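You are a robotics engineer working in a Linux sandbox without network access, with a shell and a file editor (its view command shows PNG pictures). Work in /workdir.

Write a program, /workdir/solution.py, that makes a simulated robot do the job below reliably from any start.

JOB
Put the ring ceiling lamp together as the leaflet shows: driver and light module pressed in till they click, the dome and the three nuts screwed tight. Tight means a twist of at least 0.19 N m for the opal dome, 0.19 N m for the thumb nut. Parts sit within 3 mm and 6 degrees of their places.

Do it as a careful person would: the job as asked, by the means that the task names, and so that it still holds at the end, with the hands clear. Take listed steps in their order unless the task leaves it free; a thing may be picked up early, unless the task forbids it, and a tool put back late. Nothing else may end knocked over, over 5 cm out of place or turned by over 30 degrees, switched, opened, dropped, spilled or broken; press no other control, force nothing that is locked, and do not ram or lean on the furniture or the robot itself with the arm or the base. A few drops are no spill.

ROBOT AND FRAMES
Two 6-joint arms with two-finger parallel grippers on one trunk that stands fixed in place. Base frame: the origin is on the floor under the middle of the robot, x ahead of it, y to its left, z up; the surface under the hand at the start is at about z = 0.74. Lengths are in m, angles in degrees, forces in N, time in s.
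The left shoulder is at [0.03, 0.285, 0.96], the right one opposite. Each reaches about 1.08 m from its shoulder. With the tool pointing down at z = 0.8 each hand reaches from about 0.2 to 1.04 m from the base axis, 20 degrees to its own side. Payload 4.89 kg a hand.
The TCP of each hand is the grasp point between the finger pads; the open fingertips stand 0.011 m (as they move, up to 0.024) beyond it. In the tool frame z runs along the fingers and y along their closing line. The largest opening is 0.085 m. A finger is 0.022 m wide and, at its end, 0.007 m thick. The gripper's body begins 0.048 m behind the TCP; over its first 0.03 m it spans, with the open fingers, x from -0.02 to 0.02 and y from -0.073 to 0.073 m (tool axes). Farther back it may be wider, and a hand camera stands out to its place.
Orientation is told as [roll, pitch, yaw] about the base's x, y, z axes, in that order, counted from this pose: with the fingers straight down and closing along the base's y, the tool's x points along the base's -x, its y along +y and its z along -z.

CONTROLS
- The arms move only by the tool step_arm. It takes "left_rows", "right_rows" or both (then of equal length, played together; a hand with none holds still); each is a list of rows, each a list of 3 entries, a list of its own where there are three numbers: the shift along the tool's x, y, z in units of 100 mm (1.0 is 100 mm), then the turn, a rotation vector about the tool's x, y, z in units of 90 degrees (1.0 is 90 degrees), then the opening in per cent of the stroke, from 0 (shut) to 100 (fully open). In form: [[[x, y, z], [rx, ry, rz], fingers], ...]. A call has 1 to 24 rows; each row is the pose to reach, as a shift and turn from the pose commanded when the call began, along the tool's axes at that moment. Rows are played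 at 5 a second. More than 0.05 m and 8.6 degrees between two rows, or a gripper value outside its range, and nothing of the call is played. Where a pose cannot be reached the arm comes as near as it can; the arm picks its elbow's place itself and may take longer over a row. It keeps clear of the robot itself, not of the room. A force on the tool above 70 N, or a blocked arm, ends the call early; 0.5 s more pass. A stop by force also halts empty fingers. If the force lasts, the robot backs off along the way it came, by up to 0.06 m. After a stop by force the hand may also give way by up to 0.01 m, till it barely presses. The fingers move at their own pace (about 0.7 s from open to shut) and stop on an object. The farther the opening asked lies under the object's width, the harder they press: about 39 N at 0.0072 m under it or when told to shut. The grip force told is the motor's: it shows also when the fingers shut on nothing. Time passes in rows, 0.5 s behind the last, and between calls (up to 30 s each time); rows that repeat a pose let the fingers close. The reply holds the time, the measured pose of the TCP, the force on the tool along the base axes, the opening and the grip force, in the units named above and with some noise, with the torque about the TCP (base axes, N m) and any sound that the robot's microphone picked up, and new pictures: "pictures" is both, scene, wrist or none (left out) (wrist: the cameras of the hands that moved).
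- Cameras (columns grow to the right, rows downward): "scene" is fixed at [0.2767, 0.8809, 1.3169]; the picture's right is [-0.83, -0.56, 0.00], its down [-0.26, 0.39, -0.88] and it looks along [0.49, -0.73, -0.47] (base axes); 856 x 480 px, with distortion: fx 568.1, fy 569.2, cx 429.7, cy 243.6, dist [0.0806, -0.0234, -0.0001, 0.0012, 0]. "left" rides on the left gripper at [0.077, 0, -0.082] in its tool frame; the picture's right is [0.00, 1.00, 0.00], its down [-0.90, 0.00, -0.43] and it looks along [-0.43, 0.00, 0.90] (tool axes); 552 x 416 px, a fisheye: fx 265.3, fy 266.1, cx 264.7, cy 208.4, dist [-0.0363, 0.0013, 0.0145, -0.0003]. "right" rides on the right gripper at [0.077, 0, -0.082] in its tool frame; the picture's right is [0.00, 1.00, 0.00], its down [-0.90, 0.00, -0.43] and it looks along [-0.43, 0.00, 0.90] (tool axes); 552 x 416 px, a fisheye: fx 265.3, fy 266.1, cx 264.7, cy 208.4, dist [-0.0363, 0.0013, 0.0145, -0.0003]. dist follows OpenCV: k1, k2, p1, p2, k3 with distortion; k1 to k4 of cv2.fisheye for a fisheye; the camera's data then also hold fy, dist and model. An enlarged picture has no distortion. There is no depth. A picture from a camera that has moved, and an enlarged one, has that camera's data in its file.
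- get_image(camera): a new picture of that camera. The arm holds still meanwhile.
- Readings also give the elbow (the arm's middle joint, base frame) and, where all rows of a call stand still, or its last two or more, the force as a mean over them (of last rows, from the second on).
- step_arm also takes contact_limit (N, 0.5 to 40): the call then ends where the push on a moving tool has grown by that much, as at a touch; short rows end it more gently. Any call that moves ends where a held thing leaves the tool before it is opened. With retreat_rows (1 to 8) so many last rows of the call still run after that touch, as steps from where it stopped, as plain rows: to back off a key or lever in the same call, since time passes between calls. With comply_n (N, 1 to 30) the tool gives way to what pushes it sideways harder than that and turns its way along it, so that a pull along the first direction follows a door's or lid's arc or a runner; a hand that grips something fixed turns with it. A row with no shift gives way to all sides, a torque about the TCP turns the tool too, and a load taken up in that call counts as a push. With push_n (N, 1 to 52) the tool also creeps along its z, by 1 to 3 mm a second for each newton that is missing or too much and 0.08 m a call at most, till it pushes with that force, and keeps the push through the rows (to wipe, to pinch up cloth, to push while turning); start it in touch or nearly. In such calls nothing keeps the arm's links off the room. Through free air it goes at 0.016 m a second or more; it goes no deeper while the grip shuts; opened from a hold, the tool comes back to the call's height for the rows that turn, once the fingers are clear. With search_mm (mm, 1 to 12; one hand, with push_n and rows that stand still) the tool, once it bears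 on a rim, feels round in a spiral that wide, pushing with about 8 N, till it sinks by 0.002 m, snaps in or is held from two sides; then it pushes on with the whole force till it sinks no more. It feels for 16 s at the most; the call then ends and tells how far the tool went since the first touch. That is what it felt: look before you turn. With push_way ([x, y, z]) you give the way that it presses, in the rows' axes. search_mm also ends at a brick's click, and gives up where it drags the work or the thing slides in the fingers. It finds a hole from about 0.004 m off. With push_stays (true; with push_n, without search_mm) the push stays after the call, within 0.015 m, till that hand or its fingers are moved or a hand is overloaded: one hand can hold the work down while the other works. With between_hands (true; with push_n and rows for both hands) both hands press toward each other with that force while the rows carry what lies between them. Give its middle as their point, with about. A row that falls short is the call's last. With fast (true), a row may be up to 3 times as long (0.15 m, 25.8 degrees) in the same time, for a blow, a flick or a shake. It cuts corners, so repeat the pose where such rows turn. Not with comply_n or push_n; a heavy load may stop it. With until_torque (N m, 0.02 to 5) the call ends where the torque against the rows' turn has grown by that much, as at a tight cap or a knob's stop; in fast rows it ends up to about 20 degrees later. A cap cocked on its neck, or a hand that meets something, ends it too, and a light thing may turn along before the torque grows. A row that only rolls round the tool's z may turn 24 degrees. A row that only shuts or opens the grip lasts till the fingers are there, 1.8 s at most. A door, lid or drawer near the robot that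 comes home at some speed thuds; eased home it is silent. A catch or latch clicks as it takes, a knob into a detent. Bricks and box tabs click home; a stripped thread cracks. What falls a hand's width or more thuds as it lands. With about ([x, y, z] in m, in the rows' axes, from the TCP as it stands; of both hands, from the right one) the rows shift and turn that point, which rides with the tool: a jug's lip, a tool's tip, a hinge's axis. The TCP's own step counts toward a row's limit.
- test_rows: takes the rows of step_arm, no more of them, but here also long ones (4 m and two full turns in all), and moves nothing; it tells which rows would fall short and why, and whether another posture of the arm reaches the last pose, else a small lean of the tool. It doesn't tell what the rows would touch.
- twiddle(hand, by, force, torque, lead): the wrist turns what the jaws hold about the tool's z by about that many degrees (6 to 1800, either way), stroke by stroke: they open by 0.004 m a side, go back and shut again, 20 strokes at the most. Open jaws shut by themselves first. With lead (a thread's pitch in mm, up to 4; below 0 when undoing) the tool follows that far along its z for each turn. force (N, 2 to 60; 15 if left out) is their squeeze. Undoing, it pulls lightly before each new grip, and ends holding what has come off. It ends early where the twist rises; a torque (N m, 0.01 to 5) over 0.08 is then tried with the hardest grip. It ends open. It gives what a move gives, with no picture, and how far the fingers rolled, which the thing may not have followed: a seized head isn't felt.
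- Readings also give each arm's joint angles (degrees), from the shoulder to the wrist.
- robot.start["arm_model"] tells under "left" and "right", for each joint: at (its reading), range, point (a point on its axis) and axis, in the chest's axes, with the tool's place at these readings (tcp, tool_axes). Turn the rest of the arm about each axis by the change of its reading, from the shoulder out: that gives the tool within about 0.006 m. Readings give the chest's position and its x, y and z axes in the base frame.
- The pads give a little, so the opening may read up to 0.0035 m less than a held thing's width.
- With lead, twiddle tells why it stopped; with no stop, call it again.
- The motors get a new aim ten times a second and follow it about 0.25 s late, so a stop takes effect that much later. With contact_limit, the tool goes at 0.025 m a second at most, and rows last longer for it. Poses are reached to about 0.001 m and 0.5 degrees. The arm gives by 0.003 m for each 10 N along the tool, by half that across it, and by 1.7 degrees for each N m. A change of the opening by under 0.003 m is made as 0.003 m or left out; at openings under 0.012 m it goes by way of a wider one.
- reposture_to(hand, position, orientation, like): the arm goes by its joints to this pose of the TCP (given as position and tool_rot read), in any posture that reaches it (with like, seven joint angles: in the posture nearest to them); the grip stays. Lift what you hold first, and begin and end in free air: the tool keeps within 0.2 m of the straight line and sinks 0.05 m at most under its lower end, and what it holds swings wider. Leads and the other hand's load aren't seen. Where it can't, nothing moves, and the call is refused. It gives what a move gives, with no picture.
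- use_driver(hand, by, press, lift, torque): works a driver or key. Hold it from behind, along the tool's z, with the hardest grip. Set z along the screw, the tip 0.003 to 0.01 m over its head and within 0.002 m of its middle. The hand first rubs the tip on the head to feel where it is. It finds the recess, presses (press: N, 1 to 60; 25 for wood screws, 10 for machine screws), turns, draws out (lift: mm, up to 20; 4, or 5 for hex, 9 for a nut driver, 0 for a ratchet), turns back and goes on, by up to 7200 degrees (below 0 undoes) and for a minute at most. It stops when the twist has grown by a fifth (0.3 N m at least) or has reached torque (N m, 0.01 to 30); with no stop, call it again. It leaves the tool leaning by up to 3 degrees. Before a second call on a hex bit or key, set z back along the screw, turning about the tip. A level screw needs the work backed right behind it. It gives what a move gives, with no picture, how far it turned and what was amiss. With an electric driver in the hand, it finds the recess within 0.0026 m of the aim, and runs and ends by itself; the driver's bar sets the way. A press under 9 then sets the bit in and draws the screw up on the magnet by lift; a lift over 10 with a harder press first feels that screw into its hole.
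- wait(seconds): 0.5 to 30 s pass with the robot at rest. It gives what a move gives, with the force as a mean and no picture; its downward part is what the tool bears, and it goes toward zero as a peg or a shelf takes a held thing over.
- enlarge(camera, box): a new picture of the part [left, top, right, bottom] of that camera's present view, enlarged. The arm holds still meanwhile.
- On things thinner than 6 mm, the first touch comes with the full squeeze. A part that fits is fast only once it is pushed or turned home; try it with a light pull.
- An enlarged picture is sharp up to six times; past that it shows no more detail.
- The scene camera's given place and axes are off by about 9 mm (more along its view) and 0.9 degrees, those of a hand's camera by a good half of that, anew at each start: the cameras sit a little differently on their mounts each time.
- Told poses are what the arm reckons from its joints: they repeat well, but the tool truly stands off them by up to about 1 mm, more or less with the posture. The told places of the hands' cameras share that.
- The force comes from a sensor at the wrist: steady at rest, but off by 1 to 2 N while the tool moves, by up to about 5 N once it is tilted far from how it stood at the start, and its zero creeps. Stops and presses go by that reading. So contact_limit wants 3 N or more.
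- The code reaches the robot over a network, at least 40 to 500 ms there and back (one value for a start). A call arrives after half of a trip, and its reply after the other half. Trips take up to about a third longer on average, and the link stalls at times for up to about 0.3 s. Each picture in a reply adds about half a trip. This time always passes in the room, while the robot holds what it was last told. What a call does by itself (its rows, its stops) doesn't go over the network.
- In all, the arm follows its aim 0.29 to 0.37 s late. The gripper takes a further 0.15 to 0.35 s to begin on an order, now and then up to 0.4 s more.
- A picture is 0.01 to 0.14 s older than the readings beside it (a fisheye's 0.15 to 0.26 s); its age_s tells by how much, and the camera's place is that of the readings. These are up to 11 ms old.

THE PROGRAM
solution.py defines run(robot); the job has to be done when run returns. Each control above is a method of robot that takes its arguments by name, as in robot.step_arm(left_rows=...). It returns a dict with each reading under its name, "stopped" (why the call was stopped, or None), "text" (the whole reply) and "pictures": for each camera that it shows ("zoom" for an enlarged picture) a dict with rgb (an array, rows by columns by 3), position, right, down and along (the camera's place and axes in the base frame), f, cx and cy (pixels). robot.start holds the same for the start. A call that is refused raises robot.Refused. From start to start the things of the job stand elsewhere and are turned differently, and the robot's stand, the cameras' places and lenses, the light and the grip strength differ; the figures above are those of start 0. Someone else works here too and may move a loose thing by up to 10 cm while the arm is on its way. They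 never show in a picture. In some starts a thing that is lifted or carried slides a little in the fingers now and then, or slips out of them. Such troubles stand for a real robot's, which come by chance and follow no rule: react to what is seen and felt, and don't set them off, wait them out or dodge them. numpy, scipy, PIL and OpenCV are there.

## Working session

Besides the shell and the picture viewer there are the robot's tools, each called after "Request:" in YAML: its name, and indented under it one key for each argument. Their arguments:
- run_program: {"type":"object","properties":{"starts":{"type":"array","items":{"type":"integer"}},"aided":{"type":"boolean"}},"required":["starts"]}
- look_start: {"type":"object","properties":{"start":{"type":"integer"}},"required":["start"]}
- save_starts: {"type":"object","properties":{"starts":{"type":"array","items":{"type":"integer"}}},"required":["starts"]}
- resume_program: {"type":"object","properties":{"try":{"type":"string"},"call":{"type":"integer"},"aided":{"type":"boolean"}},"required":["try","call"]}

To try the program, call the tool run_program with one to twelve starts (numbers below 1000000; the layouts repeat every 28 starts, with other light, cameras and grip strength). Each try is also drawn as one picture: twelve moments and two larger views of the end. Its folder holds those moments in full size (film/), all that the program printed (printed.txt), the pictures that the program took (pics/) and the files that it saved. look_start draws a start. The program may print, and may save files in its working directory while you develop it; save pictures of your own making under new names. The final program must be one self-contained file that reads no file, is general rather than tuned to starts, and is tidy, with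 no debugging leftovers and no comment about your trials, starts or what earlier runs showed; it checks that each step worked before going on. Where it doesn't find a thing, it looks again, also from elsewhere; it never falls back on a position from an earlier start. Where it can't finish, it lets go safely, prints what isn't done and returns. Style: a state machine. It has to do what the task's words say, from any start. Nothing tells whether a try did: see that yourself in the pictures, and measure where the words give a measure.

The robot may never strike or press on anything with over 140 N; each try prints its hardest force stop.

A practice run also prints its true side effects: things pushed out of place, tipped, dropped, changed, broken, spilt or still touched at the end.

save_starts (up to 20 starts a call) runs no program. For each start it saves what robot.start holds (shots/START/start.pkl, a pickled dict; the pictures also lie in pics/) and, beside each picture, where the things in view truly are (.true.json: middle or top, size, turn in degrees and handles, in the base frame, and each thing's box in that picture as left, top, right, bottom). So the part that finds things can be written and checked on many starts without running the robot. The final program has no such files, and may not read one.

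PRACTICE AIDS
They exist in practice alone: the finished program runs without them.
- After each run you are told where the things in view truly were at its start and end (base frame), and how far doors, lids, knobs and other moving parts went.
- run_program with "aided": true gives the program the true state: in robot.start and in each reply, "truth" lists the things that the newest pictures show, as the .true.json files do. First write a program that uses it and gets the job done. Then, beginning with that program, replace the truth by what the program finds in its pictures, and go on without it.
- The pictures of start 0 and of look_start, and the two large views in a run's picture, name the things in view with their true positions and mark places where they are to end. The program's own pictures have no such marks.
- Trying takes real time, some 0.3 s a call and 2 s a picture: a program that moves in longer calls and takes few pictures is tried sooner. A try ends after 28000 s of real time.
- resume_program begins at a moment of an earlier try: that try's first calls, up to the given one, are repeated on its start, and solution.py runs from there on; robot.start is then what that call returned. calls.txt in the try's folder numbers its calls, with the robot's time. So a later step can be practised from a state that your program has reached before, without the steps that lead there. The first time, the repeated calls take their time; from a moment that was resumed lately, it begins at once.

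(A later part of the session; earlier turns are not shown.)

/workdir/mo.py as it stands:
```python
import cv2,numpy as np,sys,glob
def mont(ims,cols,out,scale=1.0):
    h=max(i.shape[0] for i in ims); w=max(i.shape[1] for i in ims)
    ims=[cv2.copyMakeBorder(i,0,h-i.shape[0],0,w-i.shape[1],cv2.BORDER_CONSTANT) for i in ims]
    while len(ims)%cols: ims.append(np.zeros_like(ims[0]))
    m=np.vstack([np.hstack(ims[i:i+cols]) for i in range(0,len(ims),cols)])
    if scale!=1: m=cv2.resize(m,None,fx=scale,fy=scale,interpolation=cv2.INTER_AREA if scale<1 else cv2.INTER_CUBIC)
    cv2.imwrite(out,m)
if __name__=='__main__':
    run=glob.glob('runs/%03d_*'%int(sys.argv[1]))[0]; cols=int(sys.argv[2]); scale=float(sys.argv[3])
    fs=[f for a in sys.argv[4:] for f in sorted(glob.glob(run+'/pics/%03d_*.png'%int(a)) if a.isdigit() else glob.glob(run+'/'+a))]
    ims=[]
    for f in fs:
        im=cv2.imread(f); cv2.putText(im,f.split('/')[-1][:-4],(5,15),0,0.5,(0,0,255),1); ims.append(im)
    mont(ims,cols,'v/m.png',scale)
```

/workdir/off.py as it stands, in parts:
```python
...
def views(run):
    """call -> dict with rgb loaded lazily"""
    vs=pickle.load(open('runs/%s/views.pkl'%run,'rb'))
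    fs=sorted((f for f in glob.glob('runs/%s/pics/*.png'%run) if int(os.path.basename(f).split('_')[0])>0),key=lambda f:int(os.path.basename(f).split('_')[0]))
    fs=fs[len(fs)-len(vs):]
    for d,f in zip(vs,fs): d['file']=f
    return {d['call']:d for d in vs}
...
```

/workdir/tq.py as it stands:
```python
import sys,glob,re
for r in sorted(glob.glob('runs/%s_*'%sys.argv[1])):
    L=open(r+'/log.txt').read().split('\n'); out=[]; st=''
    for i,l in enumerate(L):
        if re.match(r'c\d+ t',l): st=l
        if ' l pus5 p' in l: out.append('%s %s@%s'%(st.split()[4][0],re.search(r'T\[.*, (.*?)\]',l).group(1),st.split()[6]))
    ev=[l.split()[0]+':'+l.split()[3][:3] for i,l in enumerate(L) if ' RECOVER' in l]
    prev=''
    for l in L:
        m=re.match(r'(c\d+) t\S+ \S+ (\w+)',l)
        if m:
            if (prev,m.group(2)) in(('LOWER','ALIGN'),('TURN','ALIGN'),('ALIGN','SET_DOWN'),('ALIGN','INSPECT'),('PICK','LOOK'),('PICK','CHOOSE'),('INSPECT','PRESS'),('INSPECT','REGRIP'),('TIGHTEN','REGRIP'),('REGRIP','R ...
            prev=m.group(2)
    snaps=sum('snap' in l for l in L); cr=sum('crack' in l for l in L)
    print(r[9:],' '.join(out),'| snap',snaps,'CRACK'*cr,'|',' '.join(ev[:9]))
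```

Request:
run_program:
  starts: [56,57,58,59,60,61,62,64,66,67,68,69]
  aided: true

```text
start 56: the program ran to its end; ended at 1402 s after 853 calls; force stops 0; side effects: none; picture: runs/030_start56/film.png
truly, at the start (base frame, m): lamp canopy middle [0.858, 0.103, 0.796], turned -90.0 degrees; cover plate middle [1.029, 0.33, 0.748], turned -92.0 degrees; small light ring middle [0.761, 0.463, 0.754], turned -18.0 degrees; large light ring middle [0.888, -0.315, 0.754], turned -59.0 degrees; spacer sleeve middle [0.875, 0.309, 0.753], turned -87.0 degrees; spacer sleeve middle [0.702, 0.079, 0.753], turned 159.0 degrees; spacer sleeve middle [0.628, 0.109, 0.753], turned -168.0 degrees; lamp driver middle [0.625, 0.191, 0.75], turned -15.0 degrees; light module middle [0.826, -0.041, 0.752], turned 120.0 degrees; opal dome middle [1.035, -0.047, 0.76], turned -82.0 degrees; thumb nut middle [0.626, -0.026, 0.749], turned -127.0 degrees; thumb nut middle [0.816, -0.105, 0.749], turned 85.0 degrees; thumb nut middle [0.67, 0.035, 0.749], turned 85.0 degrees
truly, at the end (base frame, m): lamp canopy middle [0.838, 0.133, 0.796], turned -74.0 degrees; cover plate middle [0.837, 0.133, 0.776], turned 166.0 degrees; small light ring middle [0.837, 0.133, 0.786], turned -74.0 degrees; large light ring middle [0.837, 0.133, 0.834], turned 46.0 degrees; spacer sleeve middle [0.822, 0.068, 0.807], turned 170.0 degrees; spacer sleeve middle [0.901, 0.152, 0.807], turned 161.0 degrees; spacer sleeve middle [0.79, 0.178, 0.807], turned 161.0 degrees; opal dome middle [0.838, 0.133, 0.793], turned -38.0 degrees; thumb nut middle [0.822, 0.069, 0.851], turned 0.0 degrees; thumb nut middle [0.79, 0.178, 0.851], turned -141.0 degrees; thumb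 nut middle [0.901, 0.151, 0.851], turned 171.0 degrees
done 12 t1402 cpu76 survey3 draw_l1 look18 pick18 lower12 press2 set_do6

start 57: the program ran to its end; ended at 1252 s after 729 calls; force stops 0; side effects: none; picture: runs/030_start57/film.png
truly, at the start (base frame, m): lamp canopy middle [0.693, 0.139, 0.796], turned -91.0 degrees; cover plate middle [0.843, 0.368, 0.748], turned -88.0 degrees; small light ring middle [0.703, 0.579, 0.754], turned 90.0 degrees; large light ring middle [0.695, -0.274, 0.754], turned -158.0 degrees; spacer sleeve middle [0.906, 0.244, 0.753], turned 91.0 degrees; spacer sleeve middle [0.657, 0.292, 0.753], turned -136.0 degrees; spacer sleeve middle [0.604, 0.278, 0.753], turned 23.0 degrees; lamp driver middle [0.547, 0.068, 0.75], turned 69.0 degrees; light module middle [0.729, 0.006, 0.752], turned 86.0 degrees; opal dome middle [0.875, 0.068, 0.76], turned -80.0 degrees; thumb nut middle [0.598, -0.004, 0.749], turned -26.0 degrees; thumb nut middle [0.854, 0.138, 0.749], turned 100.0 degrees; thumb nut middle [0.764, -0.067, 0.749], turned 158.0 degrees
truly, at the end (base frame, m): lamp canopy middle [0.695, 0.14, 0.796], turned -92.0 degrees; cover plate middle [0.695, 0.139, 0.776], turned -93.0 degrees; small light ring middle [0.694, 0.141, 0.786], turned 28.0 degrees; large light ring middle [0.695, 0.141, 0.834], turned -93.0 degrees; spacer sleeve middle [0.658, 0.084, 0.807], turned 158.0 degrees; spacer sleeve middle [0.664, 0.199, 0.807], turned -167.0 degrees; spacer sleeve middle [0.761, 0.137, 0.807], turned 52.0 degrees; opal dome middle [0.695, 0.14, 0.793], turned -111.0 degrees; thumb nut middle [0.664, 0.199, 0.851], turned 158.0 degrees; thumb nut middle [0.761, 0.137, 0.851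], turned -8.0 degrees; thumb nut middle [0.659, 0.085, 0.851], turned -79.0 degrees
done 12 t1252 cpu66 survey2 look14 pick14 lower12 press2 set_do2

start 58: the program ran to its end; ended at 1604 s after 894 calls; force stops 0; side effects: none; picture: runs/030_start58/film.png
truly, at the start (base frame, m): lamp canopy middle [0.87, 0.104, 0.796], turned -89.0 degrees; cover plate middle [0.878, 0.306, 0.748], turned -94.0 degrees; small light ring middle [0.738, 0.551, 0.754], turned -17.0 degrees; large light ring middle [0.911, -0.251, 0.754], turned -94.0 degrees; spacer sleeve middle [0.751, 0.194, 0.753], turned 173.0 degrees; spacer sleeve middle [0.706, 0.312, 0.753], turned 22.0 degrees; spacer sleeve middle [0.645, 0.099, 0.753], turned 19.0 degrees; lamp driver middle [0.726, -0.071, 0.75], turned -172.0 degrees; light module middle [0.716, 0.032, 0.752], turned -158.0 degrees; opal dome middle [0.997, -0.038, 0.76], turned -156.0 degrees; thumb nut middle [0.826, -0.019, 0.749], turned -113.0 degrees; thumb nut middle [0.652, -0.121, 0.749], turned 24.0 degrees; thumb nut middle [0.743, 0.108, 0.749], turned 138.0 degrees
truly, at the end (base frame, m): lamp canopy middle [0.841, 0.134, 0.796], turned -68.0 degrees; cover plate middle [0.841, 0.133, 0.776], turned -68.0 degrees; small light ring middle [0.841, 0.134, 0.786], turned -68.0 degrees; large light ring middle [0.911, -0.251, 0.754], turned -94.0 degrees; spacer sleeve middle [0.903, 0.159, 0.807], turned 179.0 degrees; spacer sleeve middle [0.76, -0.06, 0.753], turned -166.0 degrees; spacer sleeve middle [0.789, 0.174, 0.807], turned -4.0 degrees; opal dome middle [0.841, 0.134, 0.793], turned -167.0 degrees; thumb nut middle [0.826, -0.019, 0.749], turned -113.0 degrees; thumb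 nut middle [0.652, -0.121, 0.749], turned 24.0 degrees; thumb nut middle [0.62, 0.02, 0.749], turned 138.0 degrees
Not done: sleeve, large ring, nut, nut, nut
done 7 t1604 cpu110 survey2 look26 pick24 set_do11 draw_l1 recove4 lower15 press2

start 59: the program ran to its end; ended at 1241 s after 701 calls; force stops 0; side effects: none; picture: runs/030_start59/film.png
truly, at the start (base frame, m): lamp canopy middle [0.677, 0.142, 0.796], turned -86.0 degrees; cover plate middle [0.847, 0.341, 0.748], turned -93.0 degrees; small light ring middle [0.595, 0.546, 0.754], turned -67.0 degrees; large light ring middle [0.717, -0.311, 0.754], turned 168.0 degrees; spacer sleeve middle [0.509, 0.385, 0.753], turned 99.0 degrees; spacer sleeve middle [0.622, -0.05, 0.753], turned -118.0 degrees; spacer sleeve middle [0.667, 0.281, 0.753], turned 61.0 degrees; lamp driver middle [0.498, 0.289, 0.75], turned 139.0 degrees; light module middle [0.843, 0.183, 0.752], turned -4.0 degrees; opal dome middle [0.833, -0.022, 0.76], turned -125.0 degrees; thumb nut middle [0.606, 0.341, 0.749], turned 164.0 degrees; thumb nut middle [0.899, 0.167, 0.749], turned -149.0 degrees; thumb nut middle [0.908, -0.033, 0.749], turned 117.0 degrees
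truly, at the end (base frame, m): lamp canopy middle [0.677, 0.142, 0.796], turned -86.0 degrees; cover plate middle [0.677, 0.141, 0.776], turned -87.0 degrees; small light ring middle [0.677, 0.143, 0.786], turned -86.0 degrees; large light ring middle [0.677, 0.143, 0.834], turned 154.0 degrees; spacer sleeve middle [0.743, 0.146, 0.807], turned 87.0 degrees; spacer sleeve middle [0.648, 0.083, 0.807], turned -24.0 degrees; spacer sleeve middle [0.641, 0.198, 0.807], turned 102.0 degrees; opal dome middle [0.677, 0.142, 0.793], turned -152.0 degrees; thumb nut middle [0.647, 0.083, 0.851], turned -31.0 degrees; thumb nut middle [0.64, 0.197, 0.851], turned 3.0 degrees; thumb nut middle [0.743, 0.147, 0.851], turned -120.0 degrees
done 12 t1241 cpu62 survey2 look13 pick13 lower12 press2 set_do1

start 60: the program ran to its end; ended at 1448 s after 850 calls; force stops 0; side effects: none; picture: runs/030_start60/film.png
truly, at the start (base frame, m): lamp canopy middle [0.804, 0.052, 0.796], turned -96.0 degrees; cover plate middle [0.95, 0.253, 0.748], turned -86.0 degrees; small light ring middle [0.671, 0.432, 0.754], turned -64.0 degrees; large light ring middle [0.707, -0.365, 0.754], turned -53.0 degrees; spacer sleeve middle [0.673, 0.142, 0.753], turned 113.0 degrees; spacer sleeve middle [0.833, 0.29, 0.753], turned 76.0 degrees; spacer sleeve middle [0.881, 0.451, 0.753], turned 20.0 degrees; lamp driver middle [0.788, 0.231, 0.75], turned 30.0 degrees; light module middle [0.612, -0.021, 0.752], turned 164.0 degrees; opal dome middle [0.857, -0.109, 0.76], turned 7.0 degrees; thumb nut middle [0.588, 0.043, 0.749], turned -56.0 degrees; thumb nut middle [0.683, -0.086, 0.749], turned 94.0 degrees; thumb nut middle [0.977, 0.093, 0.749],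 turned -19.0 degrees
truly, at the end (base frame, m): lamp canopy middle [0.801, 0.063, 0.796], turned -93.0 degrees; cover plate middle [0.801, 0.062, 0.776], turned -93.0 degrees; small light ring middle [0.801, 0.063, 0.786], turned -93.0 degrees; large light ring middle [0.8, 0.063, 0.834], turned 27.0 degrees; spacer sleeve middle [0.766, 0.007, 0.807], turned -175.0 degrees; spacer sleeve middle [0.867, 0.059, 0.807], turned 72.0 degrees; spacer sleeve middle [0.77, 0.121, 0.807], turned -58.0 degrees; opal dome middle [0.801, 0.063, 0.793], turned -25.0 degrees; thumb nut middle [0.765, 0.007, 0.851], turned 48.0 degrees; thumb nut middle [0.867, 0.06, 0.851], turned 169.0 degrees; thumb nut middle [0.77, 0.121, 0.851], turned 87.0 degrees
done 12 t1448 cpu78 survey2 draw_l1 look19 pick18 lower12 press2 set_do5

start 61: the program ran to its end; ended at 1560 s after 910 calls; force stops 0; side effects: none; picture: runs/030_start61/film.png
truly, at the start (base frame, m): lamp canopy middle [0.784, 0.029, 0.796], turned -93.0 degrees; cover plate middle [0.934, 0.255, 0.748], turned -97.0 degrees; small light ring middle [0.843, 0.395, 0.754], turned -103.0 degrees; large light ring middle [0.832, -0.356, 0.754], turned 35.0 degrees; spacer sleeve middle [0.643, -0.085, 0.753], turned 85.0 degrees; spacer sleeve middle [0.584, -0.021, 0.753], turned 116.0 degrees; spacer sleeve middle [0.835, -0.089, 0.753], turned -65.0 degrees; lamp driver middle [0.737, 0.159, 0.75], turned -5.0 degrees; light module middle [0.577, -0.079, 0.752], turned -25.0 degrees; opal dome middle [0.951, 0.057, 0.76], turned 43.0 degrees; thumb nut middle [0.799, -0.135, 0.749], turned 77.0 degrees; thumb nut middle [0.954, -0.136, 0.749], turned 23.0 degrees; thumb nut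 middle [0.904, -0.082, 0.749], turned 165.0 degrees
truly, at the end (base frame, m): lamp canopy middle [0.784, 0.029, 0.796], turned -93.0 degrees; cover plate middle [0.784, 0.028, 0.776], turned -94.0 degrees; small light ring middle [0.784, 0.029, 0.786], turned -94.0 degrees; large light ring middle [0.784, 0.03, 0.834], turned 147.0 degrees; spacer sleeve middle [0.755, 0.088, 0.807], turned 50.0 degrees; spacer sleeve middle [0.747, -0.026, 0.807], turned -157.0 degrees; spacer sleeve middle [0.85, 0.025, 0.807], turned -25.0 degrees; opal dome middle [0.784, 0.029, 0.793], turned -17.0 degrees; thumb nut middle [0.755, 0.088, 0.851], turned 129.0 degrees; thumb nut middle [0.748, -0.026, 0.851], turned -141.0 degrees; thumb nut middle [0.85, 0.025, 0.851], turned -50.0 degrees
done 12 t1560 cpu83 survey2 look20 pick20 lower12 press2 set_do7

start 62: the program ran to its end; ended at 1348 s after 717 calls; force stops 0; side effects: none; picture: runs/030_start62/film.png
truly, at the start (base frame, m): lamp canopy middle [0.747, 0.167, 0.796], turned 3.0 degrees; cover plate middle [0.847, 0.373, 0.748], turned -90.0 degrees; small light ring middle [0.715, 0.621, 0.754], turned -1.0 degrees; large light ring middle [0.683, -0.194, 0.754], turned 174.0 degrees; spacer sleeve middle [0.574, 0.345, 0.753], turned -125.0 degrees; spacer sleeve middle [0.615, 0.405, 0.753], turned 23.0 degrees; spacer sleeve middle [0.874, 0.228, 0.753], turned 89.0 degrees; lamp driver middle [0.594, 0.104, 0.75], turned -159.0 degrees; light module middle [0.616, 0.184, 0.752], turned -77.0 degrees; opal dome middle [0.893, 0.119, 0.76], turned -28.0 degrees; thumb nut middle [0.531, 0.283, 0.749], turned -78.0 degrees; thumb nut middle [0.701, -0.011, 0.749], turned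 -95.0 degrees; thumb nut middle [0.654, 0.013, 0.749], turned -58.0 degrees
truly, at the end (base frame, m): lamp canopy middle [0.747, 0.167, 0.796], turned 3.0 degrees; cover plate middle [0.746, 0.166, 0.776], turned -118.0 degrees; small light ring middle [0.747, 0.167, 0.786], turned 2.0 degrees; large light ring middle [0.747, 0.167, 0.834], turned -117.0 degrees; spacer sleeve middle [0.744, 0.233, 0.807], turned 162.0 degrees; spacer sleeve middle [0.691, 0.131, 0.807], turned 42.0 degrees; spacer sleeve middle [0.806, 0.136, 0.807], turned 40.0 degrees; opal dome middle [0.747, 0.167, 0.793], turned -128.0 degrees; thumb nut middle [0.691, 0.132, 0.851], turned 38.0 degrees; thumb nut middle [0.744, 0.233, 0.851], turned -5.0 degrees; thumb nut middle [0.805, 0.137, 0.851], turned 8.0 degrees
done 12 t1348 cpu67 survey2 look15 pick14 lower12 press2 set_do2

start 64: the program ran to its end; ended at 1216 s after 639 calls; force stops 0; side effects: none; picture: runs/030_start64/film.png
truly, at the start (base frame, m): lamp canopy middle [0.749, 0.16, 0.796], turned -89.0 degrees; cover plate middle [0.879, 0.36, 0.748], turned -80.0 degrees; small light ring middle [0.593, 0.538, 0.754], turned -102.0 degrees; large light ring middle [0.744, -0.227, 0.754], turned 93.0 degrees; spacer sleeve middle [0.555, 0.248, 0.753], turned -49.0 degrees; spacer sleeve middle [0.657, 0.368, 0.753], turned -43.0 degrees; spacer sleeve middle [0.722, 0.364, 0.753], turned -106.0 degrees; lamp driver middle [0.526, 0.11, 0.75], turned 35.0 degrees; light module middle [0.65, -0.041, 0.752], turned -89.0 degrees; opal dome middle [0.92, 0.18, 0.76], turned 178.0 degrees; thumb nut middle [0.938, 0.022, 0.749], turned -98.0 degrees; thumb nut middle [0.592, 0.203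, 0.749], turned -4.0 degrees; thumb nut middle [0.608, 0.067, 0.749], turned -20.0 degrees
truly, at the end (base frame, m): lamp canopy middle [0.749, 0.16, 0.796], turned -89.0 degrees; cover plate middle [0.749, 0.159, 0.776], turned -90.0 degrees; small light ring middle [0.749, 0.16, 0.786], turned 151.0 degrees; large light ring middle [0.744, -0.227, 0.754], turned 93.0 degrees; spacer sleeve middle [0.797, 0.182, 0.78], turned -2.0 degrees; spacer sleeve middle [0.816, 0.161, 0.807], turned -22.0 degrees; spacer sleeve middle [0.715, 0.216, 0.807], turned -172.0 degrees; opal dome middle [0.749, 0.16, 0.793], turned 120.0 degrees; thumb nut middle [0.68, -0.04, 0.749], turned -98.0 degrees; thumb nut middle [0.592, 0.203, 0.749], turned -4.0 degrees; thumb nut middle [0.608, 0.067, 0.749], turned -20.0 degrees
Not done: sleeve, large ring, nut, nut, nut
done 7 t1215 cpu104 survey8 look30 pick10 lower7 press2 set_do2 recove1

start 66: the program ran to its end; ended at 1560 s after 896 calls; force stops 0; side effects: none; picture: runs/030_start66/film.png
truly, at the start (base frame, m): lamp canopy middle [0.701, 0.173, 0.796], turned 95.0 degrees; cover plate middle [0.953, 0.319, 0.748], turned -99.0 degrees; small light ring middle [0.739, 0.446, 0.754], turned -90.0 degrees; large light ring middle [0.654, -0.264, 0.754], turned -69.0 degrees; spacer sleeve middle [0.659, 0.038, 0.753], turned -171.0 degrees; spacer sleeve middle [0.902, 0.156, 0.753], turned 151.0 degrees; spacer sleeve middle [0.582, 0.268, 0.753], turned -94.0 degrees; lamp driver middle [0.581, 0.357, 0.75], turned 89.0 degrees; light module middle [0.54, 0.144, 0.752], turned 77.0 degrees; opal dome middle [0.894, -0.065, 0.76], turned 78.0 degrees; thumb nut middle [0.757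, -0.018, 0.749], turned -118.0 degrees; thumb nut middle [0.487, 0.074, 0.749], turned 82.0 degrees; thumb nut middle [0.917, 0.109, 0.749], turned 78.0 degrees
truly, at the end (base frame, m): lamp canopy middle [0.716, 0.162, 0.796], turned 109.0 degrees; cover plate middle [0.716, 0.162, 0.776], turned -132.0 degrees; small light ring middle [0.716, 0.162, 0.786], turned -131.0 degrees; large light ring middle [0.717, 0.162, 0.834], turned -11.0 degrees; spacer sleeve middle [0.765, 0.119, 0.807], turned -110.0 degrees; spacer sleeve middle [0.654, 0.142, 0.807], turned 177.0 degrees; spacer sleeve middle [0.73, 0.227, 0.807], turned -149.0 degrees; opal dome middle [0.717, 0.162, 0.793], turned 63.0 degrees; thumb nut middle [0.654, 0.141, 0.851], turned 21.0 degrees; thumb nut middle [0.729, 0.227, 0.851], turned -144.0 degrees; thumb nut middle [0.766, 0.119, 0.851], turned -161.0 degrees
done 12 t1560 cpu96 survey2 look23 pick21 lower12 press2 set_do6 recove2 draw_l1

start 67: the program ran to its end; ended at 1360 s after 841 calls; force stops 0; side effects: none; picture: runs/030_start67/film.png
truly, at the start (base frame, m): lamp canopy middle [0.729, 0.057, 0.796], turned -95.0 degrees; cover plate middle [0.9, 0.249, 0.748], turned -90.0 degrees; small light ring middle [0.712, 0.516, 0.754], turned 117.0 degrees; large light ring middle [0.656, -0.335, 0.754], turned -158.0 degrees; spacer sleeve middle [0.579, 0.322, 0.753], turned -176.0 degrees; spacer sleeve middle [0.837, -0.061, 0.753], turned 110.0 degrees; spacer sleeve middle [0.611, 0.17, 0.753], turned 172.0 degrees; lamp driver middle [0.928, 0.053, 0.75], turned -100.0 degrees; light module middle [0.552, -0.025, 0.752], turned 81.0 degrees; opal dome middle [0.922, -0.063, 0.76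], turned 86.0 degrees; thumb nut middle [0.946, -0.152, 0.749], turned -161.0 degrees; thumb nut middle [0.862, 0.084, 0.749], turned -55.0 degrees; thumb nut middle [0.533, -0.086, 0.749], turned 131.0 degrees
truly, at the end (base frame, m): lamp canopy middle [0.727, 0.057, 0.796], turned -91.0 degrees; cover plate middle [0.727, 0.056, 0.776], turned -92.0 degrees; small light ring middle [0.726, 0.058, 0.786], turned 149.0 degrees; large light ring middle [0.728, 0.058, 0.834], turned -91.0 degrees; spacer sleeve middle [0.693, 0.001, 0.807], turned -117.0 degrees; spacer sleeve middle [0.793, 0.057, 0.807], turned 139.0 degrees; spacer sleeve middle [0.696, 0.115, 0.807], turned 126.0 degrees; opal dome middle [0.727, 0.057, 0.793], turned 57.0 degrees; thumb nut middle [0.695, 0.115, 0.851], turned -17.0 degrees; thumb nut middle [0.793, 0.056, 0.851], turned 58.0 degrees; thumb nut middle [0.693, 0.001, 0.851], turned -109.0 degrees
done 12 t1360 cpu80 survey2 look19 pick18 set_do5 lower12 press2

start 68: the program ran to its end; ended at 1251 s after 734 calls; force stops 0; side effects: none; picture: runs/030_start68/film.png
truly, at the start (base frame, m): lamp canopy middle [0.688, 0.152, 0.796], turned -90.0 degrees; cover plate middle [0.887, 0.373, 0.748], turned -91.0 degrees; small light ring middle [0.588, 0.542, 0.754], turned -163.0 degrees; large light ring middle [0.699, -0.232, 0.754], turned -35.0 degrees; spacer sleeve middle [0.495, 0.319, 0.753], turned 72.0 degrees; spacer sleeve middle [0.74, 0.319, 0.753], turned 118.0 degrees; spacer sleeve middle [0.571, 0.085, 0.753], turned 130.0 degrees; lamp driver middle [0.634, 0.313, 0.75], turned 63.0 degrees; light module middle [0.554, 0.239, 0.752], turned -33.0 degrees; opal dome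 middle [0.853, 0.054, 0.76], turned -5.0 degrees; thumb nut middle [0.543, 0.011, 0.749], turned -113.0 degrees; thumb nut middle [0.823, 0.237, 0.749], turned 35.0 degrees; thumb nut middle [0.74, 0.024, 0.749], turned 110.0 degrees
truly, at the end (base frame, m): lamp canopy middle [0.69, 0.153, 0.796], turned -91.0 degrees; cover plate middle [0.69, 0.152, 0.776], turned -92.0 degrees; small light ring middle [0.689, 0.153, 0.786], turned 149.0 degrees; large light ring middle [0.689, 0.154, 0.834], turned 29.0 degrees; spacer sleeve middle [0.756, 0.151, 0.807], turned 67.0 degrees; spacer sleeve middle [0.658, 0.211, 0.807], turned 26.0 degrees; spacer sleeve middle [0.656, 0.097, 0.807], turned 160.0 degrees; opal dome middle [0.69, 0.153, 0.793], turned -50.0 degrees; thumb nut middle [0.655, 0.097, 0.851], turned -43.0 degrees; thumb nut middle [0.658, 0.211, 0.851], turned 172.0 degrees; thumb nut middle [0.756, 0.152, 0.851], turned 104.0 degrees
done 12 t1251 cpu65 survey2 look14 pick14 lower12 press2 set_do2

start 69: the program ran to its end; ended at 1505 s after 767 calls; force stops 0; side effects: none; picture: runs/030_start69/film.png
truly, at the start (base frame, m): lamp canopy middle [0.76, 0.046, 0.796], turned 78.0 degrees; cover plate middle [0.85, 0.249, 0.748], turned -90.0 degrees; small light ring middle [0.689, 0.481, 0.754], turned 72.0 degrees; large light ring middle [0.616, -0.292, 0.754], turned 169.0 degrees; spacer sleeve middle [0.631, 0.026, 0.753], turned 161.0 degrees; spacer sleeve middle [0.594, -0.005, 0.753], turned 10.0 degrees; spacer sleeve middle [0.516, 0.067, 0.753], turned -132.0 degrees; lamp driver middle [0.6, 0.157, 0.75], turned 62.0 degrees; light module middle [0.477, 0.15, 0.752], turned 143.0 degrees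; opal dome middle [0.845, -0.12, 0.76], turned -96.0 degrees; thumb nut middle [0.837, -0.194, 0.749], turned 109.0 degrees; thumb nut middle [0.571, -0.061, 0.749], turned -171.0 degrees; thumb nut middle [0.485, -0.051, 0.749], turned -139.0 degrees
truly, at the end (base frame, m): lamp canopy middle [0.76, 0.046, 0.796], turned 77.0 degrees; cover plate middle [0.759, 0.045, 0.776], turned -163.0 degrees; small light ring middle [0.759, 0.046, 0.786], turned 77.0 degrees; large light ring middle [0.76, 0.046, 0.834], turned -163.0 degrees; spacer sleeve middle [0.779, -0.018, 0.807], turned 74.0 degrees; spacer sleeve middle [0.804, 0.094, 0.807], turned 25.0 degrees; spacer sleeve middle [0.695, 0.06, 0.807], turned -126.0 degrees; opal dome middle [0.76, 0.045, 0.793], turned -123.0 degrees; thumb nut middle [0.695, 0.06, 0.851], turned -35.0 degrees; thumb nut middle [0.779, -0.018, 0.851], turned -86.0 degrees; thumb nut middle [0.804, 0.094, 0.851], turned 9.0 degrees
done 12 t1505 cpu70 survey2 look16 pick15 lower12 press2 set_do2
```

```bash
cd /workdir; python tq.py 030 | cut -c1-260; echo; awk '/ sleeve w/{f=1} f' runs/030_start58/log.txt | grep -v "identify\|grasp\|CHOOSE\|spot sleeve" | sed 's/l-*0.0,-*0.0//g; s/cpu[0-9]* //' | cut -c1-150 | awk '/ALIGN/{n++} n>=3' | head -60
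```

```text
start56 d 0.49@532 n 0.3@2175 n 0.2@2171 n 0.15@2174 | snap 2  | c220:CHO>SUR
start57 d 0.36@500 n 0.36@2173 n 0.18@2173 n 0.25@2178 | snap 2  | 
start58 d 0.93@531 | snap 2  | c123:REC c422:REC c475:REC c571:REC c506:PIC>LOO c632:LOW>ALI c647:LOW>ALI c647:ALI>SET c688:LOW>ALI
start59 d 0.36@527 n 0.14@2177 n 0.24@2167 n 0.17@2167 | snap 2  | 
start60 d 0.37@527 n 0.18@2169 n 0.26@2161 n 0.14@2184 | snap 2  | c167:PIC>LOO c284:TIG>REG
start61 d 0.35@526 n 0.25@2170 n 0.28@2172 n 0.26@2172 | snap 2  | c92:PIC>LOO
start62 d 0.35@527 n 0.19@2176 n 0.15@2169 n 0.08@2165 | snap 2  | 
start64 d 0.74@529 | snap 2  | c317:REC c398:CHO>SUR c422:CHO>SUR c465:CHO>SUR c508:CHO>SUR c551:CHO>SUR c594:CHO>SUR
start66 d 0.31@529 n 0.13@2178 n 0.09@2173 n 0.18@2165 | snap 2  | c400:REC c422:REC c443:PIC>CHO
start67 d 0.34@526 n 0.14@2170 n 0.35@2167 n 0.35@2166 | snap 2  | c64:PIC>LOO
start68 d 0.35@527 n 0.18@2166 n 0.26@2169 n 0.19@2169 | snap 2  | 
start69 d 0.35@526 n 0.09@2183 n 0.13@2168 n 0.12@2166 | snap 2  | c63:PIC>LOO

c447 t803 ALIGN sleeve w17.6
     f082 pic450 spot_held sleeve (788.3 173.4 878.2 l0.2,0.0 y-22.5) sh 1.00 n 44 held (0.1 0.2 32.0 l-0.0,0.1 y-14.7)
     f083 pic451 spot lamp (840.7 132.6 740.0  y-67.6) sh 0.77 n 218
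     lamp (840.7 132.6 740.0  y-67.6)
c451 t808 LOWER sleeve w17.6
     f084 pic455 spot_held sleeve (788.9 173.3 860.5 l0.3,0.0 y-22.5) sh 1.00 n 44 held (0.1 0.2 32.1 l-0.1,0.2 y-14.7)
     c459 l con6 p[788.5, 172.6, 826.8] F[-0.1, -0.7, 1.7] T[0.07, 0.0, 0.03] w17.6 g40 row 7: CONTACT 
c459 t824 RELEASE sleeve w17.6
c461 t828 INSPECT sleeve w29.6
     f085 pic464 spot lamp (841.1 133.0 740.1  y-67.2) sh 0.83 n 514
     lamp (841.3 133.0 740.0  y-67.2)
c464 t832 LOOK sleeve w85.3 [sleeve (704.9 283.1 740.0  y0.0)]
c468 t836 PICK sleeve w85.3
     c475 l  p[705.0, 282.7, 817.1] F[-0.4, 0.0, 0.1] T[-0.01, -0.04, -0.01] w0.0 g29 row 4: the held thing left the tool 
c475 t851 RECOVER sleeve w0.0
c481 t862 INSPECT sleeve w85.3
     f089 pic484 spot lamp (841.0 133.0 740.1  y-67.2) sh 0.84 n 516
     lamp (841.2 133.1 740.0  y-67.2)
c484 t866 LOOK sleeve w85.3 [nut (649.4 -122.1 740.0  y0.0)]
c488 t872 LOOK sleeve w85.3 [nut (824.5 -20.6 740.0  y0.0)]
c492 t878 LOOK sleeve w85.3 [nut (715.3 250.8 740.0  y0.0)]
c496 t886 PICK sleeve w85.3
c506 t905 LOOK sleeve w34.0 [sleeve on its side (717.1 252.2 739.7  y119.9)]
c511 t911 PICK sleeve w84.8
     f096 pic523 spot_held sleeve on its side (713.4 250.1 785.2 l2.0,1.2 y119.7) sh 0.82 n 45 held (0.2 0.2 32.6 l-0.1,2.1 y-179.8)
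c523 t931 SET_DOWN sleeve w16.4
     f097 pic526 spot_held sleeve on its side (680.0 280.3 759.8 l0.7,0.1 y89.6) sh 0.82 n 45 held (0.4 0.2 32.5 l-0.1,2.7 y-179.6)
     c529 l con4 p[679.9, 281.2, 773.6] F[0.1, -0.7, 0.7] T[0.08, 0.01, 0.02] w16.4 g40 row 7: CONTACT 
c531 t946 LOOK sleeve w34.4 [sleeve on its side (680.0 280.0 740.0  y89.8)]
c536 t952 PICK sleeve w85.3
     f101 pic547 spot_held sleeve on its side (679.5 279.1 788.5 l-11.7,0.2 y90.2) sh 0.89 n 19 held (-6.6 -0.2 27.5 l-0.2,-40.2 y-0.5)
c547 t975 SET_DOWN sleeve w16.4
     f102 pic551 spot_held sleeve (719.8 301.3 769.3 l0.1,-0.5 y-119.1) sh 0.95 n 19 held (8.7 -0.2 29.4 l1.0,49.2 y179.2)
c556 t993 LOOK sleeve w33.5 [sleeve (720.0 300.0 740.0  y-119.5)]
c561 t1001 PICK sleeve w85.3
     c571 l  p[721.8, 308.3, 817.4] F[0.3, -0.1, -0.6] T[-0.01, 0.06, -0.01] w0.0 g30 row 4: the held thing left the tool 
c571 t1020 RECOVER sleeve w0.0
c577 t1031 INSPECT sleeve w85.3
     f105 pic580 spot lamp (841.0 133.1 740.1  y-67.2) sh 0.83 n 514
     lamp (841.2 133.2 740.0  y-67.3)
c580 t1035 LOOK sleeve w85.3 [nut (716.9 349.9 740.0  y0.0)]
c584 t1040 PICK sleeve w85.3
     f108 pic594 spot_held sleeve on its side (719.5 349.4 789.2 l-11.6,-1.6 y99.4) sh 0.84 n 19 held (-6.2 0.0 27.2 l-0.1,-40.0 y-0.5)
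c594 t1062 SET_DOWN sleeve w16.4
     f109 pic598 spot_held sleeve (720.3 340.0 770.3 l0.2,-0.6 y-110.3) sh 0.89 n 19 held (9.5 -0.3 28.7 l0.9,49.6 y179.5)
c603 t1080 LOOK sleeve w33.5 [sleeve (720.0 340.0 740.0  y-110.3)]
c608 t1088 PICK sleeve w84.8
     f112 pic620 spot_held sleeve (722.3 349.5 786.5 l0.1,-2.9 y-0.2) sh 0.93 n 45 held (1.2 0.1 30.4 l0.5,-3.1 y0.3)
c620 t1108 ALIGN sleeve w18.0
     f113 pic623 spot_held sleeve (833.0 67.2 880.3 l-1.0,0.2 y-97.6) sh 0.93 n 46 held (1.4 0.2 29.9 l0.6,-3.8 y0.4)
     f114 pic624 spot lamp (841.5 133.3 740.0  y-67.2) sh 0.86 n 510
     lamp (841.8 133.3 740.0  y-67.2)
c624 t1114 LOWER sleeve w18.0
     f115 pic628 spot_held sleeve (833.1 66.9 860.2 l-0.0,0.2 y-97.6) sh 0.98 n 46 held (1.5 0.2 29.6 l0.6,-4.1 y0.4)
     c630 l con8,com2 p[832.1, 63.4, 884.5] F[0.0, -0.1, 1.5] T[0.03, 0.08, 0.02] w18.0 g40 row 8: CONTACT 
     c631 l con8,com2 p[832.0, 63.3, 884.5] F[0.7, -0.1, 1.4] T[0.03, 0.04, 0.02] w18.0 g40 row 7: CONTACT 
c632 t1128 ALIGN sleeve w18.0
     f116 pic635 spot_held sleeve (832.9 66.6 880.0 l-0.0,0.1 y-97.7) sh 0.93 n 46 held (1.5 0.2 29.6 l0.6,-4.1 y0.5)
     f117 pic636 spot lamp (841.4 133.4 740.0  y-67.2) sh 0.85 n 508
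     lamp (841.7 133.3 740.0  y-67.4)
```

```bash
cd /workdir; awk '/^c632 /{f=1} f' runs/030_start58/log.txt | grep -v "identify\|grasp\|CHOOSE\|spot sleeve\|spot lamp" | sed 's/l-*0.0,-*0.0//g; s/cpu[0-9]* //' | cut -c1-150 | sed -n 4,44p; python -c "
from mo import mont
import cv2
mont([cv2.imread('runs/030_start58/f%03d.jpg'%k) for k in (84,112,113,114,115,116)],3,'v/m.png')"
```

```text
c636 t1130 LOWER sleeve w18.0
     f118 pic640 spot_held sleeve (833.6 67.7 860.4 l-0.1,0.2 y-97.7) sh 0.96 n 46 held (1.6 0.2 29.5 l0.6,-4.1 y0.5)
     c645 l con6 p[832.9, 65.6, 827.3] F[0.8, 0.3, 1.5] T[0.05, 0.05, 0.01] w18.0 g40 row 5: CONTACT 
     c646 l pus6,sea3 p[832.3, 65.9, 827.2] F[0.8, -0.4, 0.7] T[0.05, -0.02, 0.01] w18.0 g40 row 4: it sank and bears again, or is held from two sides
c647 t1158 ALIGN sleeve w18.0
c647 t1158 SET_DOWN sleeve w18.0
     f119 pic650 spot_held sleeve (759.7 -60.2 760.1 l-1.7,0.1 y-97.8) sh 0.96 n 46 held (1.2 0.2 29.6 l0.4,-5.7 y0.5)
     c653 l con4 p[759.1, -63.7, 773.4] F[-0.4, 0.0, 1.4] T[-0.01, -0.05, -0.01] w18.0 g40 row 4: CONTACT 
c655 t1170 INSPECT sleeve w33.5
     lamp (841.2 133.1 740.0  y-67.2)
c659 t1177 LOOK sleeve w85.3 [sleeve (760.0 -60.0 740.0  y-97.7)]
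c663 t1182 PICK sleeve w85.3
     f123 pic672 spot_held sleeve (758.5 -60.5 787.5 l-1.6,-2.3 y0.4) sh 0.95 n 42 held (0.8 0.1 29.9 l0.3,-2.6 y-30.4)
c672 t1198 ALIGN sleeve w16.8
     f124 pic675 spot_held sleeve (833.2 67.9 879.4 l-1.3,-0.1 y-66.8) sh 0.93 n 42 held (0.9 0.2 30.9 l0.1,-3.6 y-30.4)
     lamp (841.8 133.6 740.0  y-67.1)
c676 t1204 LOWER sleeve w16.8
     f126 pic680 spot_held sleeve (833.0 67.6 860.4 l-0.3,-0.1 y-66.8) sh 0.95 n 42 held (1.0 0.3 30.7 l0.2,-3.8 y-30.3)
     c686 l con6 p[833.2, 66.6, 828.5] F[-0.3, 0.7, 2.5] T[-0.04, -0.1, 0.01] w16.8 g40 row 5: CONTACT 
     c687 l pus6,sea3 p[832.7, 67.1, 828.4] F[0.5, -0.9, 0.1] T[-0.04, -0.02, -0.01] w16.8 g40 row 4: it sank and bears again, or is held from two sid
c688 t1232 ALIGN sleeve w16.8
     f127 pic691 spot_held sleeve (833.3 67.3 879.3 l-0.3,0.3 y-66.9) sh 0.98 n 42 held (0.9 0.2 30.7 l0.4,-4.3 y-30.3)
     lamp (841.9 133.4 740.0  y-67.3)
c692 t1235 LOWER sleeve w16.8
     f129 pic696 spot_held sleeve (833.0 67.6 860.6 l0.1,0.0 y-66.9) sh 0.98 n 42 held (1.0 0.3 30.6 l0.3,-4.3 y-30.3)
     c702 l con6 p[833.0, 66.0, 828.5] F[1.4, 2.1, 0.8] T[0.13, -0.02, 0.01] w16.4 g40 row 5: CONTACT 
     c703 l pus6,sea3 p[833.5, 66.1, 828.5] F[-1.1, 0.1, 0.8] T[0.18, 0.02, 0.02] w16.4 g40 row 4: it sank and bears again, or is held from two sides 
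c704 t1262 ALIGN sleeve w16.4
c704 t1262 SET_DOWN sleeve w16.4
     f130 pic707 spot_held sleeve (759.8 -61.1 760.2 l-1.5,-0.1 y-66.9) sh 0.93 n 42 held (0.8 0.3 30.6 l0.2,-5.2 y-30.2)
     c710 l con4 p[759.8, -64.4, 774.4] F[-0.4, -0.6, 1.3] T[0.05, -0.01, 0.01] w16.4 g40 row 4: CONTACT 
c712 t1275 INSPECT sleeve w33.5
     lamp (841.2 133.0 740.0  y-67.3)
c716 t1281 LOOK sleeve w85.3 [sleeve (760.0 -60.0 740.0  y-66.9)]
c720 t1286 PICK sleeve w85.3
     f134 pic732 spot_held sleeve (759.4 -61.5 787.5 l-1.5,-2.5 y-0.3) sh 0.96 n 45 held (0.2 0.2 29.9 l0.2,-3.0 y-30.2)
c732 t1306 ALIGN sleeve w18.0
     f135 pic735 spot_held sleeve (833.4 67.6 880.3 l-0.8,0.2 y-67.2) sh 0.95 n 44 held (0.4 0.2 29.4 l0.3,-3.8 y-30.2)
     lamp (841.5 133.4 740.0  y-67.3)
c736 t1311 LOWER sleeve w17.6
     f137 pic740 spot_held sleeve (833.6 68.0 860.0 l-0.4,0.4 y-67.2) sh 0.95 n 44 held (0.5 0.2 29.2 l0.3,-4.0 y-30.2)
```

View /workdir/v/m.png

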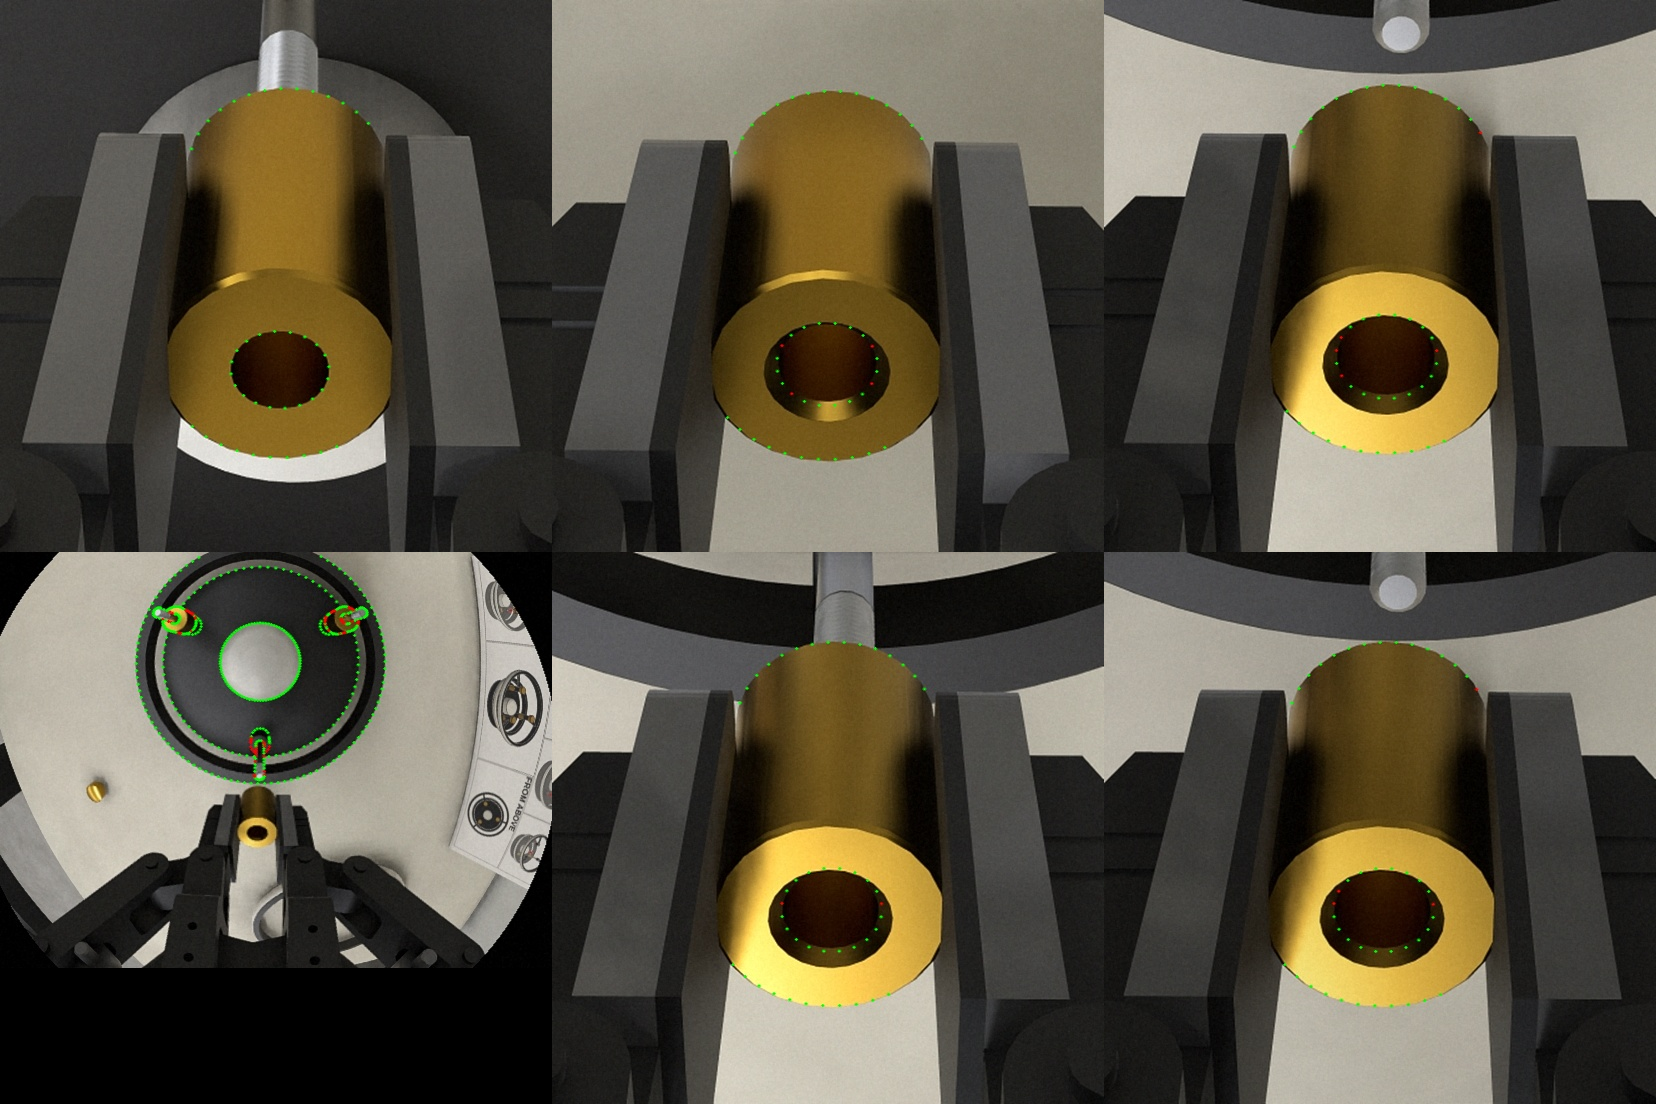

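```bash
cd /workdir; awk '/^c29[0-9] /{f=1} f' runs/030_start64/log.txt | grep -v "grasp\|CHOOSE\|spot lamp" | sed 's/l-*0.0,-*0.0//g; s/cpu[0-9]* //' | cut -c1-150 | head -20; sed -n 312,319p runs/030_start64/calls.txt | cut -c1-150; echo;  awk '/^c39[0-9] /{f=1} f' runs/030_start66/log.txt | grep -v "CHOOSE\|spot lamp" | sed 's/l-*0.0,-*0.0//g; s/cpu[0-9]* //' | cut -c1-150 | head -36; python - <<'E'
from off import *
V=views('030_start64'); cs=[c for c in V if c>317][:3]; print(cs)
W=views('030_start58')
mont([cv2.imread(V[c]['file']) for c in cs]+[cv2.imread(W[c]['file']) for c in (608,663,720)],3,'v/m.png')
for d in V.values():
    if d['call']>317: print([t for t in d['truth'] if t['name']=='spacer sleeve' and t['centre'][2]>.76]); break
E
```

```text
c295 t567 RELEASE small ring w10.8
c297 t572 INSPECT small ring w22.1
     lamp (748.9 159.6 740.0  y-88.9)
     f055 pic300 spot small ring (748.6 159.9 771.9  y-89.0) sh 0.82 n 160
c300 t577 LOOK sleeve w85.2 [sleeve (555.2 248.6 740.0  y0.0)]
     f056 pic304 identify sleeve (555.2 248.4 740.1  y-0.2) sh 0.93 n 80 next 
c304 t582 PICK sleeve w85.2
     f057 pic307 spot sleeve (555.3 248.4 740.1 l0.0,0.1 y-0.5) sh 0.96 n 80
     f058 pic316 spot_held sleeve (555.0 248.6 785.2 l0.0,0.3 y-0.4) sh 1.00 n 44 held (0.6 0.0 32.5 l0.2,0.4 y-15.1)
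c316 t602 ALIGN sleeve w17.5
     c317 l  p[815.5, 160.3, 909.9] F[0.3, 0.4, -0.6] T[-0.08, 0.04, -0.02] w0.0 g31 row 13: the held thing left the tool 
c317 t606 RECOVER sleeve w0.0
c323 t614 INSPECT sleeve w85.2
     lamp (749.4 159.7 740.0  y-88.9)
     f060 pic326 spot sleeve (815.5 160.9 794.0  y-88.9) sh 0.00 n 53
c326 t618 LOOK sleeve w85.2 [sleeve (656.5 368.4 740.0  y0.0)]
     f061 pic330 identify sleeve (656.8 367.8 740.1  y-0.0) sh 0.96 n 80 next 
c330 t623 PICK sleeve w85.2
     f062 pic333 spot sleeve (656.7 367.8 740.2 l0.0,0.1 y0.1) sh 0.97 n 80
     f063 pic340 spot_held sleeve (657.0 367.4 785.5 l0.1,0.5 y0.0) sh 1.00 n 46 held (-0.2 0.0 31.8 l0.1,0.6 y0.0)
312 597.1 s step_arm
313 598.9 s step_arm
314 600.6 s step_arm
315 602.0 s wait
316 602.3 s enlarge
317 606.1 s step_arm
318 607.5 s wait
319 609.5 s step_arm

c399 t693 ALIGN sleeve w17.5
     c400 l  p[608.1, 261.5, 910.1] F[0.0, -0.3, -0.6] T[0.01, 0.0, -0.02] w0.0 g27 row 7: the held thing left the tool ['heard: thud']
c400 t695 RECOVER sleeve w0.0
c405 t701 INSPECT sleeve w85.3
     lamp (700.7 172.9 740.0  y95.8)
     f080 pic408 spot sleeve (726.3 233.2 792.9 l-0.1,-0.2 y95.8) sh 0.14 n 64
c408 t705 LOOK sleeve w85.3 [sleeve (591.3 297.4 740.0  y0.0)]
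     f081 pic412 identify sleeve (592.3 297.4 740.0  y0.2) sh 0.99 n 80 next 
c412 t709 PICK sleeve w85.3
     grasp ('left', '(592.3 297.4 772.2  y-14.8)', 0.018, True, 'roll -15 stretch 0.435')
     f082 pic415 spot sleeve (592.3 297.7 740.0  y-0.2) sh 1.00 n 80
     f083 pic421 spot_held sleeve (592.1 296.8 784.7 l0.3,0.3 y-0.2) sh 1.00 n 45 held (-0.1 -0.4 32.4 l-0.3,0.4 y-14.7)
c421 t724 ALIGN sleeve w17.5
     c422 l  p[635.6, 276.6, 909.9] F[-0.1, -0.4, -0.6] T[0.02, 0.0, -0.02] w0.0 g25 row 8: the held thing left the tool ['heard: thud']
c422 t726 RECOVER sleeve w0.0
c428 t734 INSPECT sleeve w84.8
     lamp (700.8 173.1 740.0  y95.8)
     f085 pic431 spot sleeve (728.6 231.4 794.0 l-0.0,0.1 y95.7) sh 0.15 n 55
c431 t738 LOOK sleeve w84.8 [nut (758.0 -19.8 740.0  y0.0)]
     f086 pic435 identify nut (756.6 -17.9 740.0  y2.3) sh 0.99 n 72 next nut on its head 0.99, nut on its side 0.65
c435 t742 LOOK sleeve w84.8 [nut (485.7 72.8 740.0  y0.0)]
     f087 pic439 identify nut (485.9 74.6 740.0  y23.4) sh 0.99 n 72 next nut on its head 1.00, nut on its side 0.56
c439 t748 LOOK sleeve w84.8 [sleeve (637.7 259.2 740.0  y0.0)]
     f088 pic443 identify sleeve on its side (646.8 259.4 740.0  y47.9) sh 1.00 n 65 next nut on its side 0.63
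c443 t755 PICK sleeve w84.8
     grasp None
     grasp None
     grasp None
     grasp ('left', '(643.0 262.8 772.6 l-10.1,-11.1 y-42.1)', np.float64(0.026000000000000002), False, 'roll -42 stretch 0.437')
c443 t755 DRAW_LAMP sleeve w84.8
c448 t771 INSPECT sleeve w40.0
     lamp None
     lamp (715.3 161.7 740.0  y109.6)
     lamp (716.2 161.4 740.0  y109.8)
c456 t786 LOOK sleeve w85.3 [sleeve on its side (646.8 259.4 740.0  y47.9)]
     f092 pic460 identify sleeve on its side (647.0 259.4 739.9  y47.9) sh 1.00 n 80 next 
[323, 326, 329]
[{'name': 'spacer sleeve', 'centre': [0.797, 0.182, 0.78], 'size': [0.018, 0.018, 0.026], 'yaw': -2.0, 'tilt': 90, 'foot_top_z': [0.769, 0.792]}]
```

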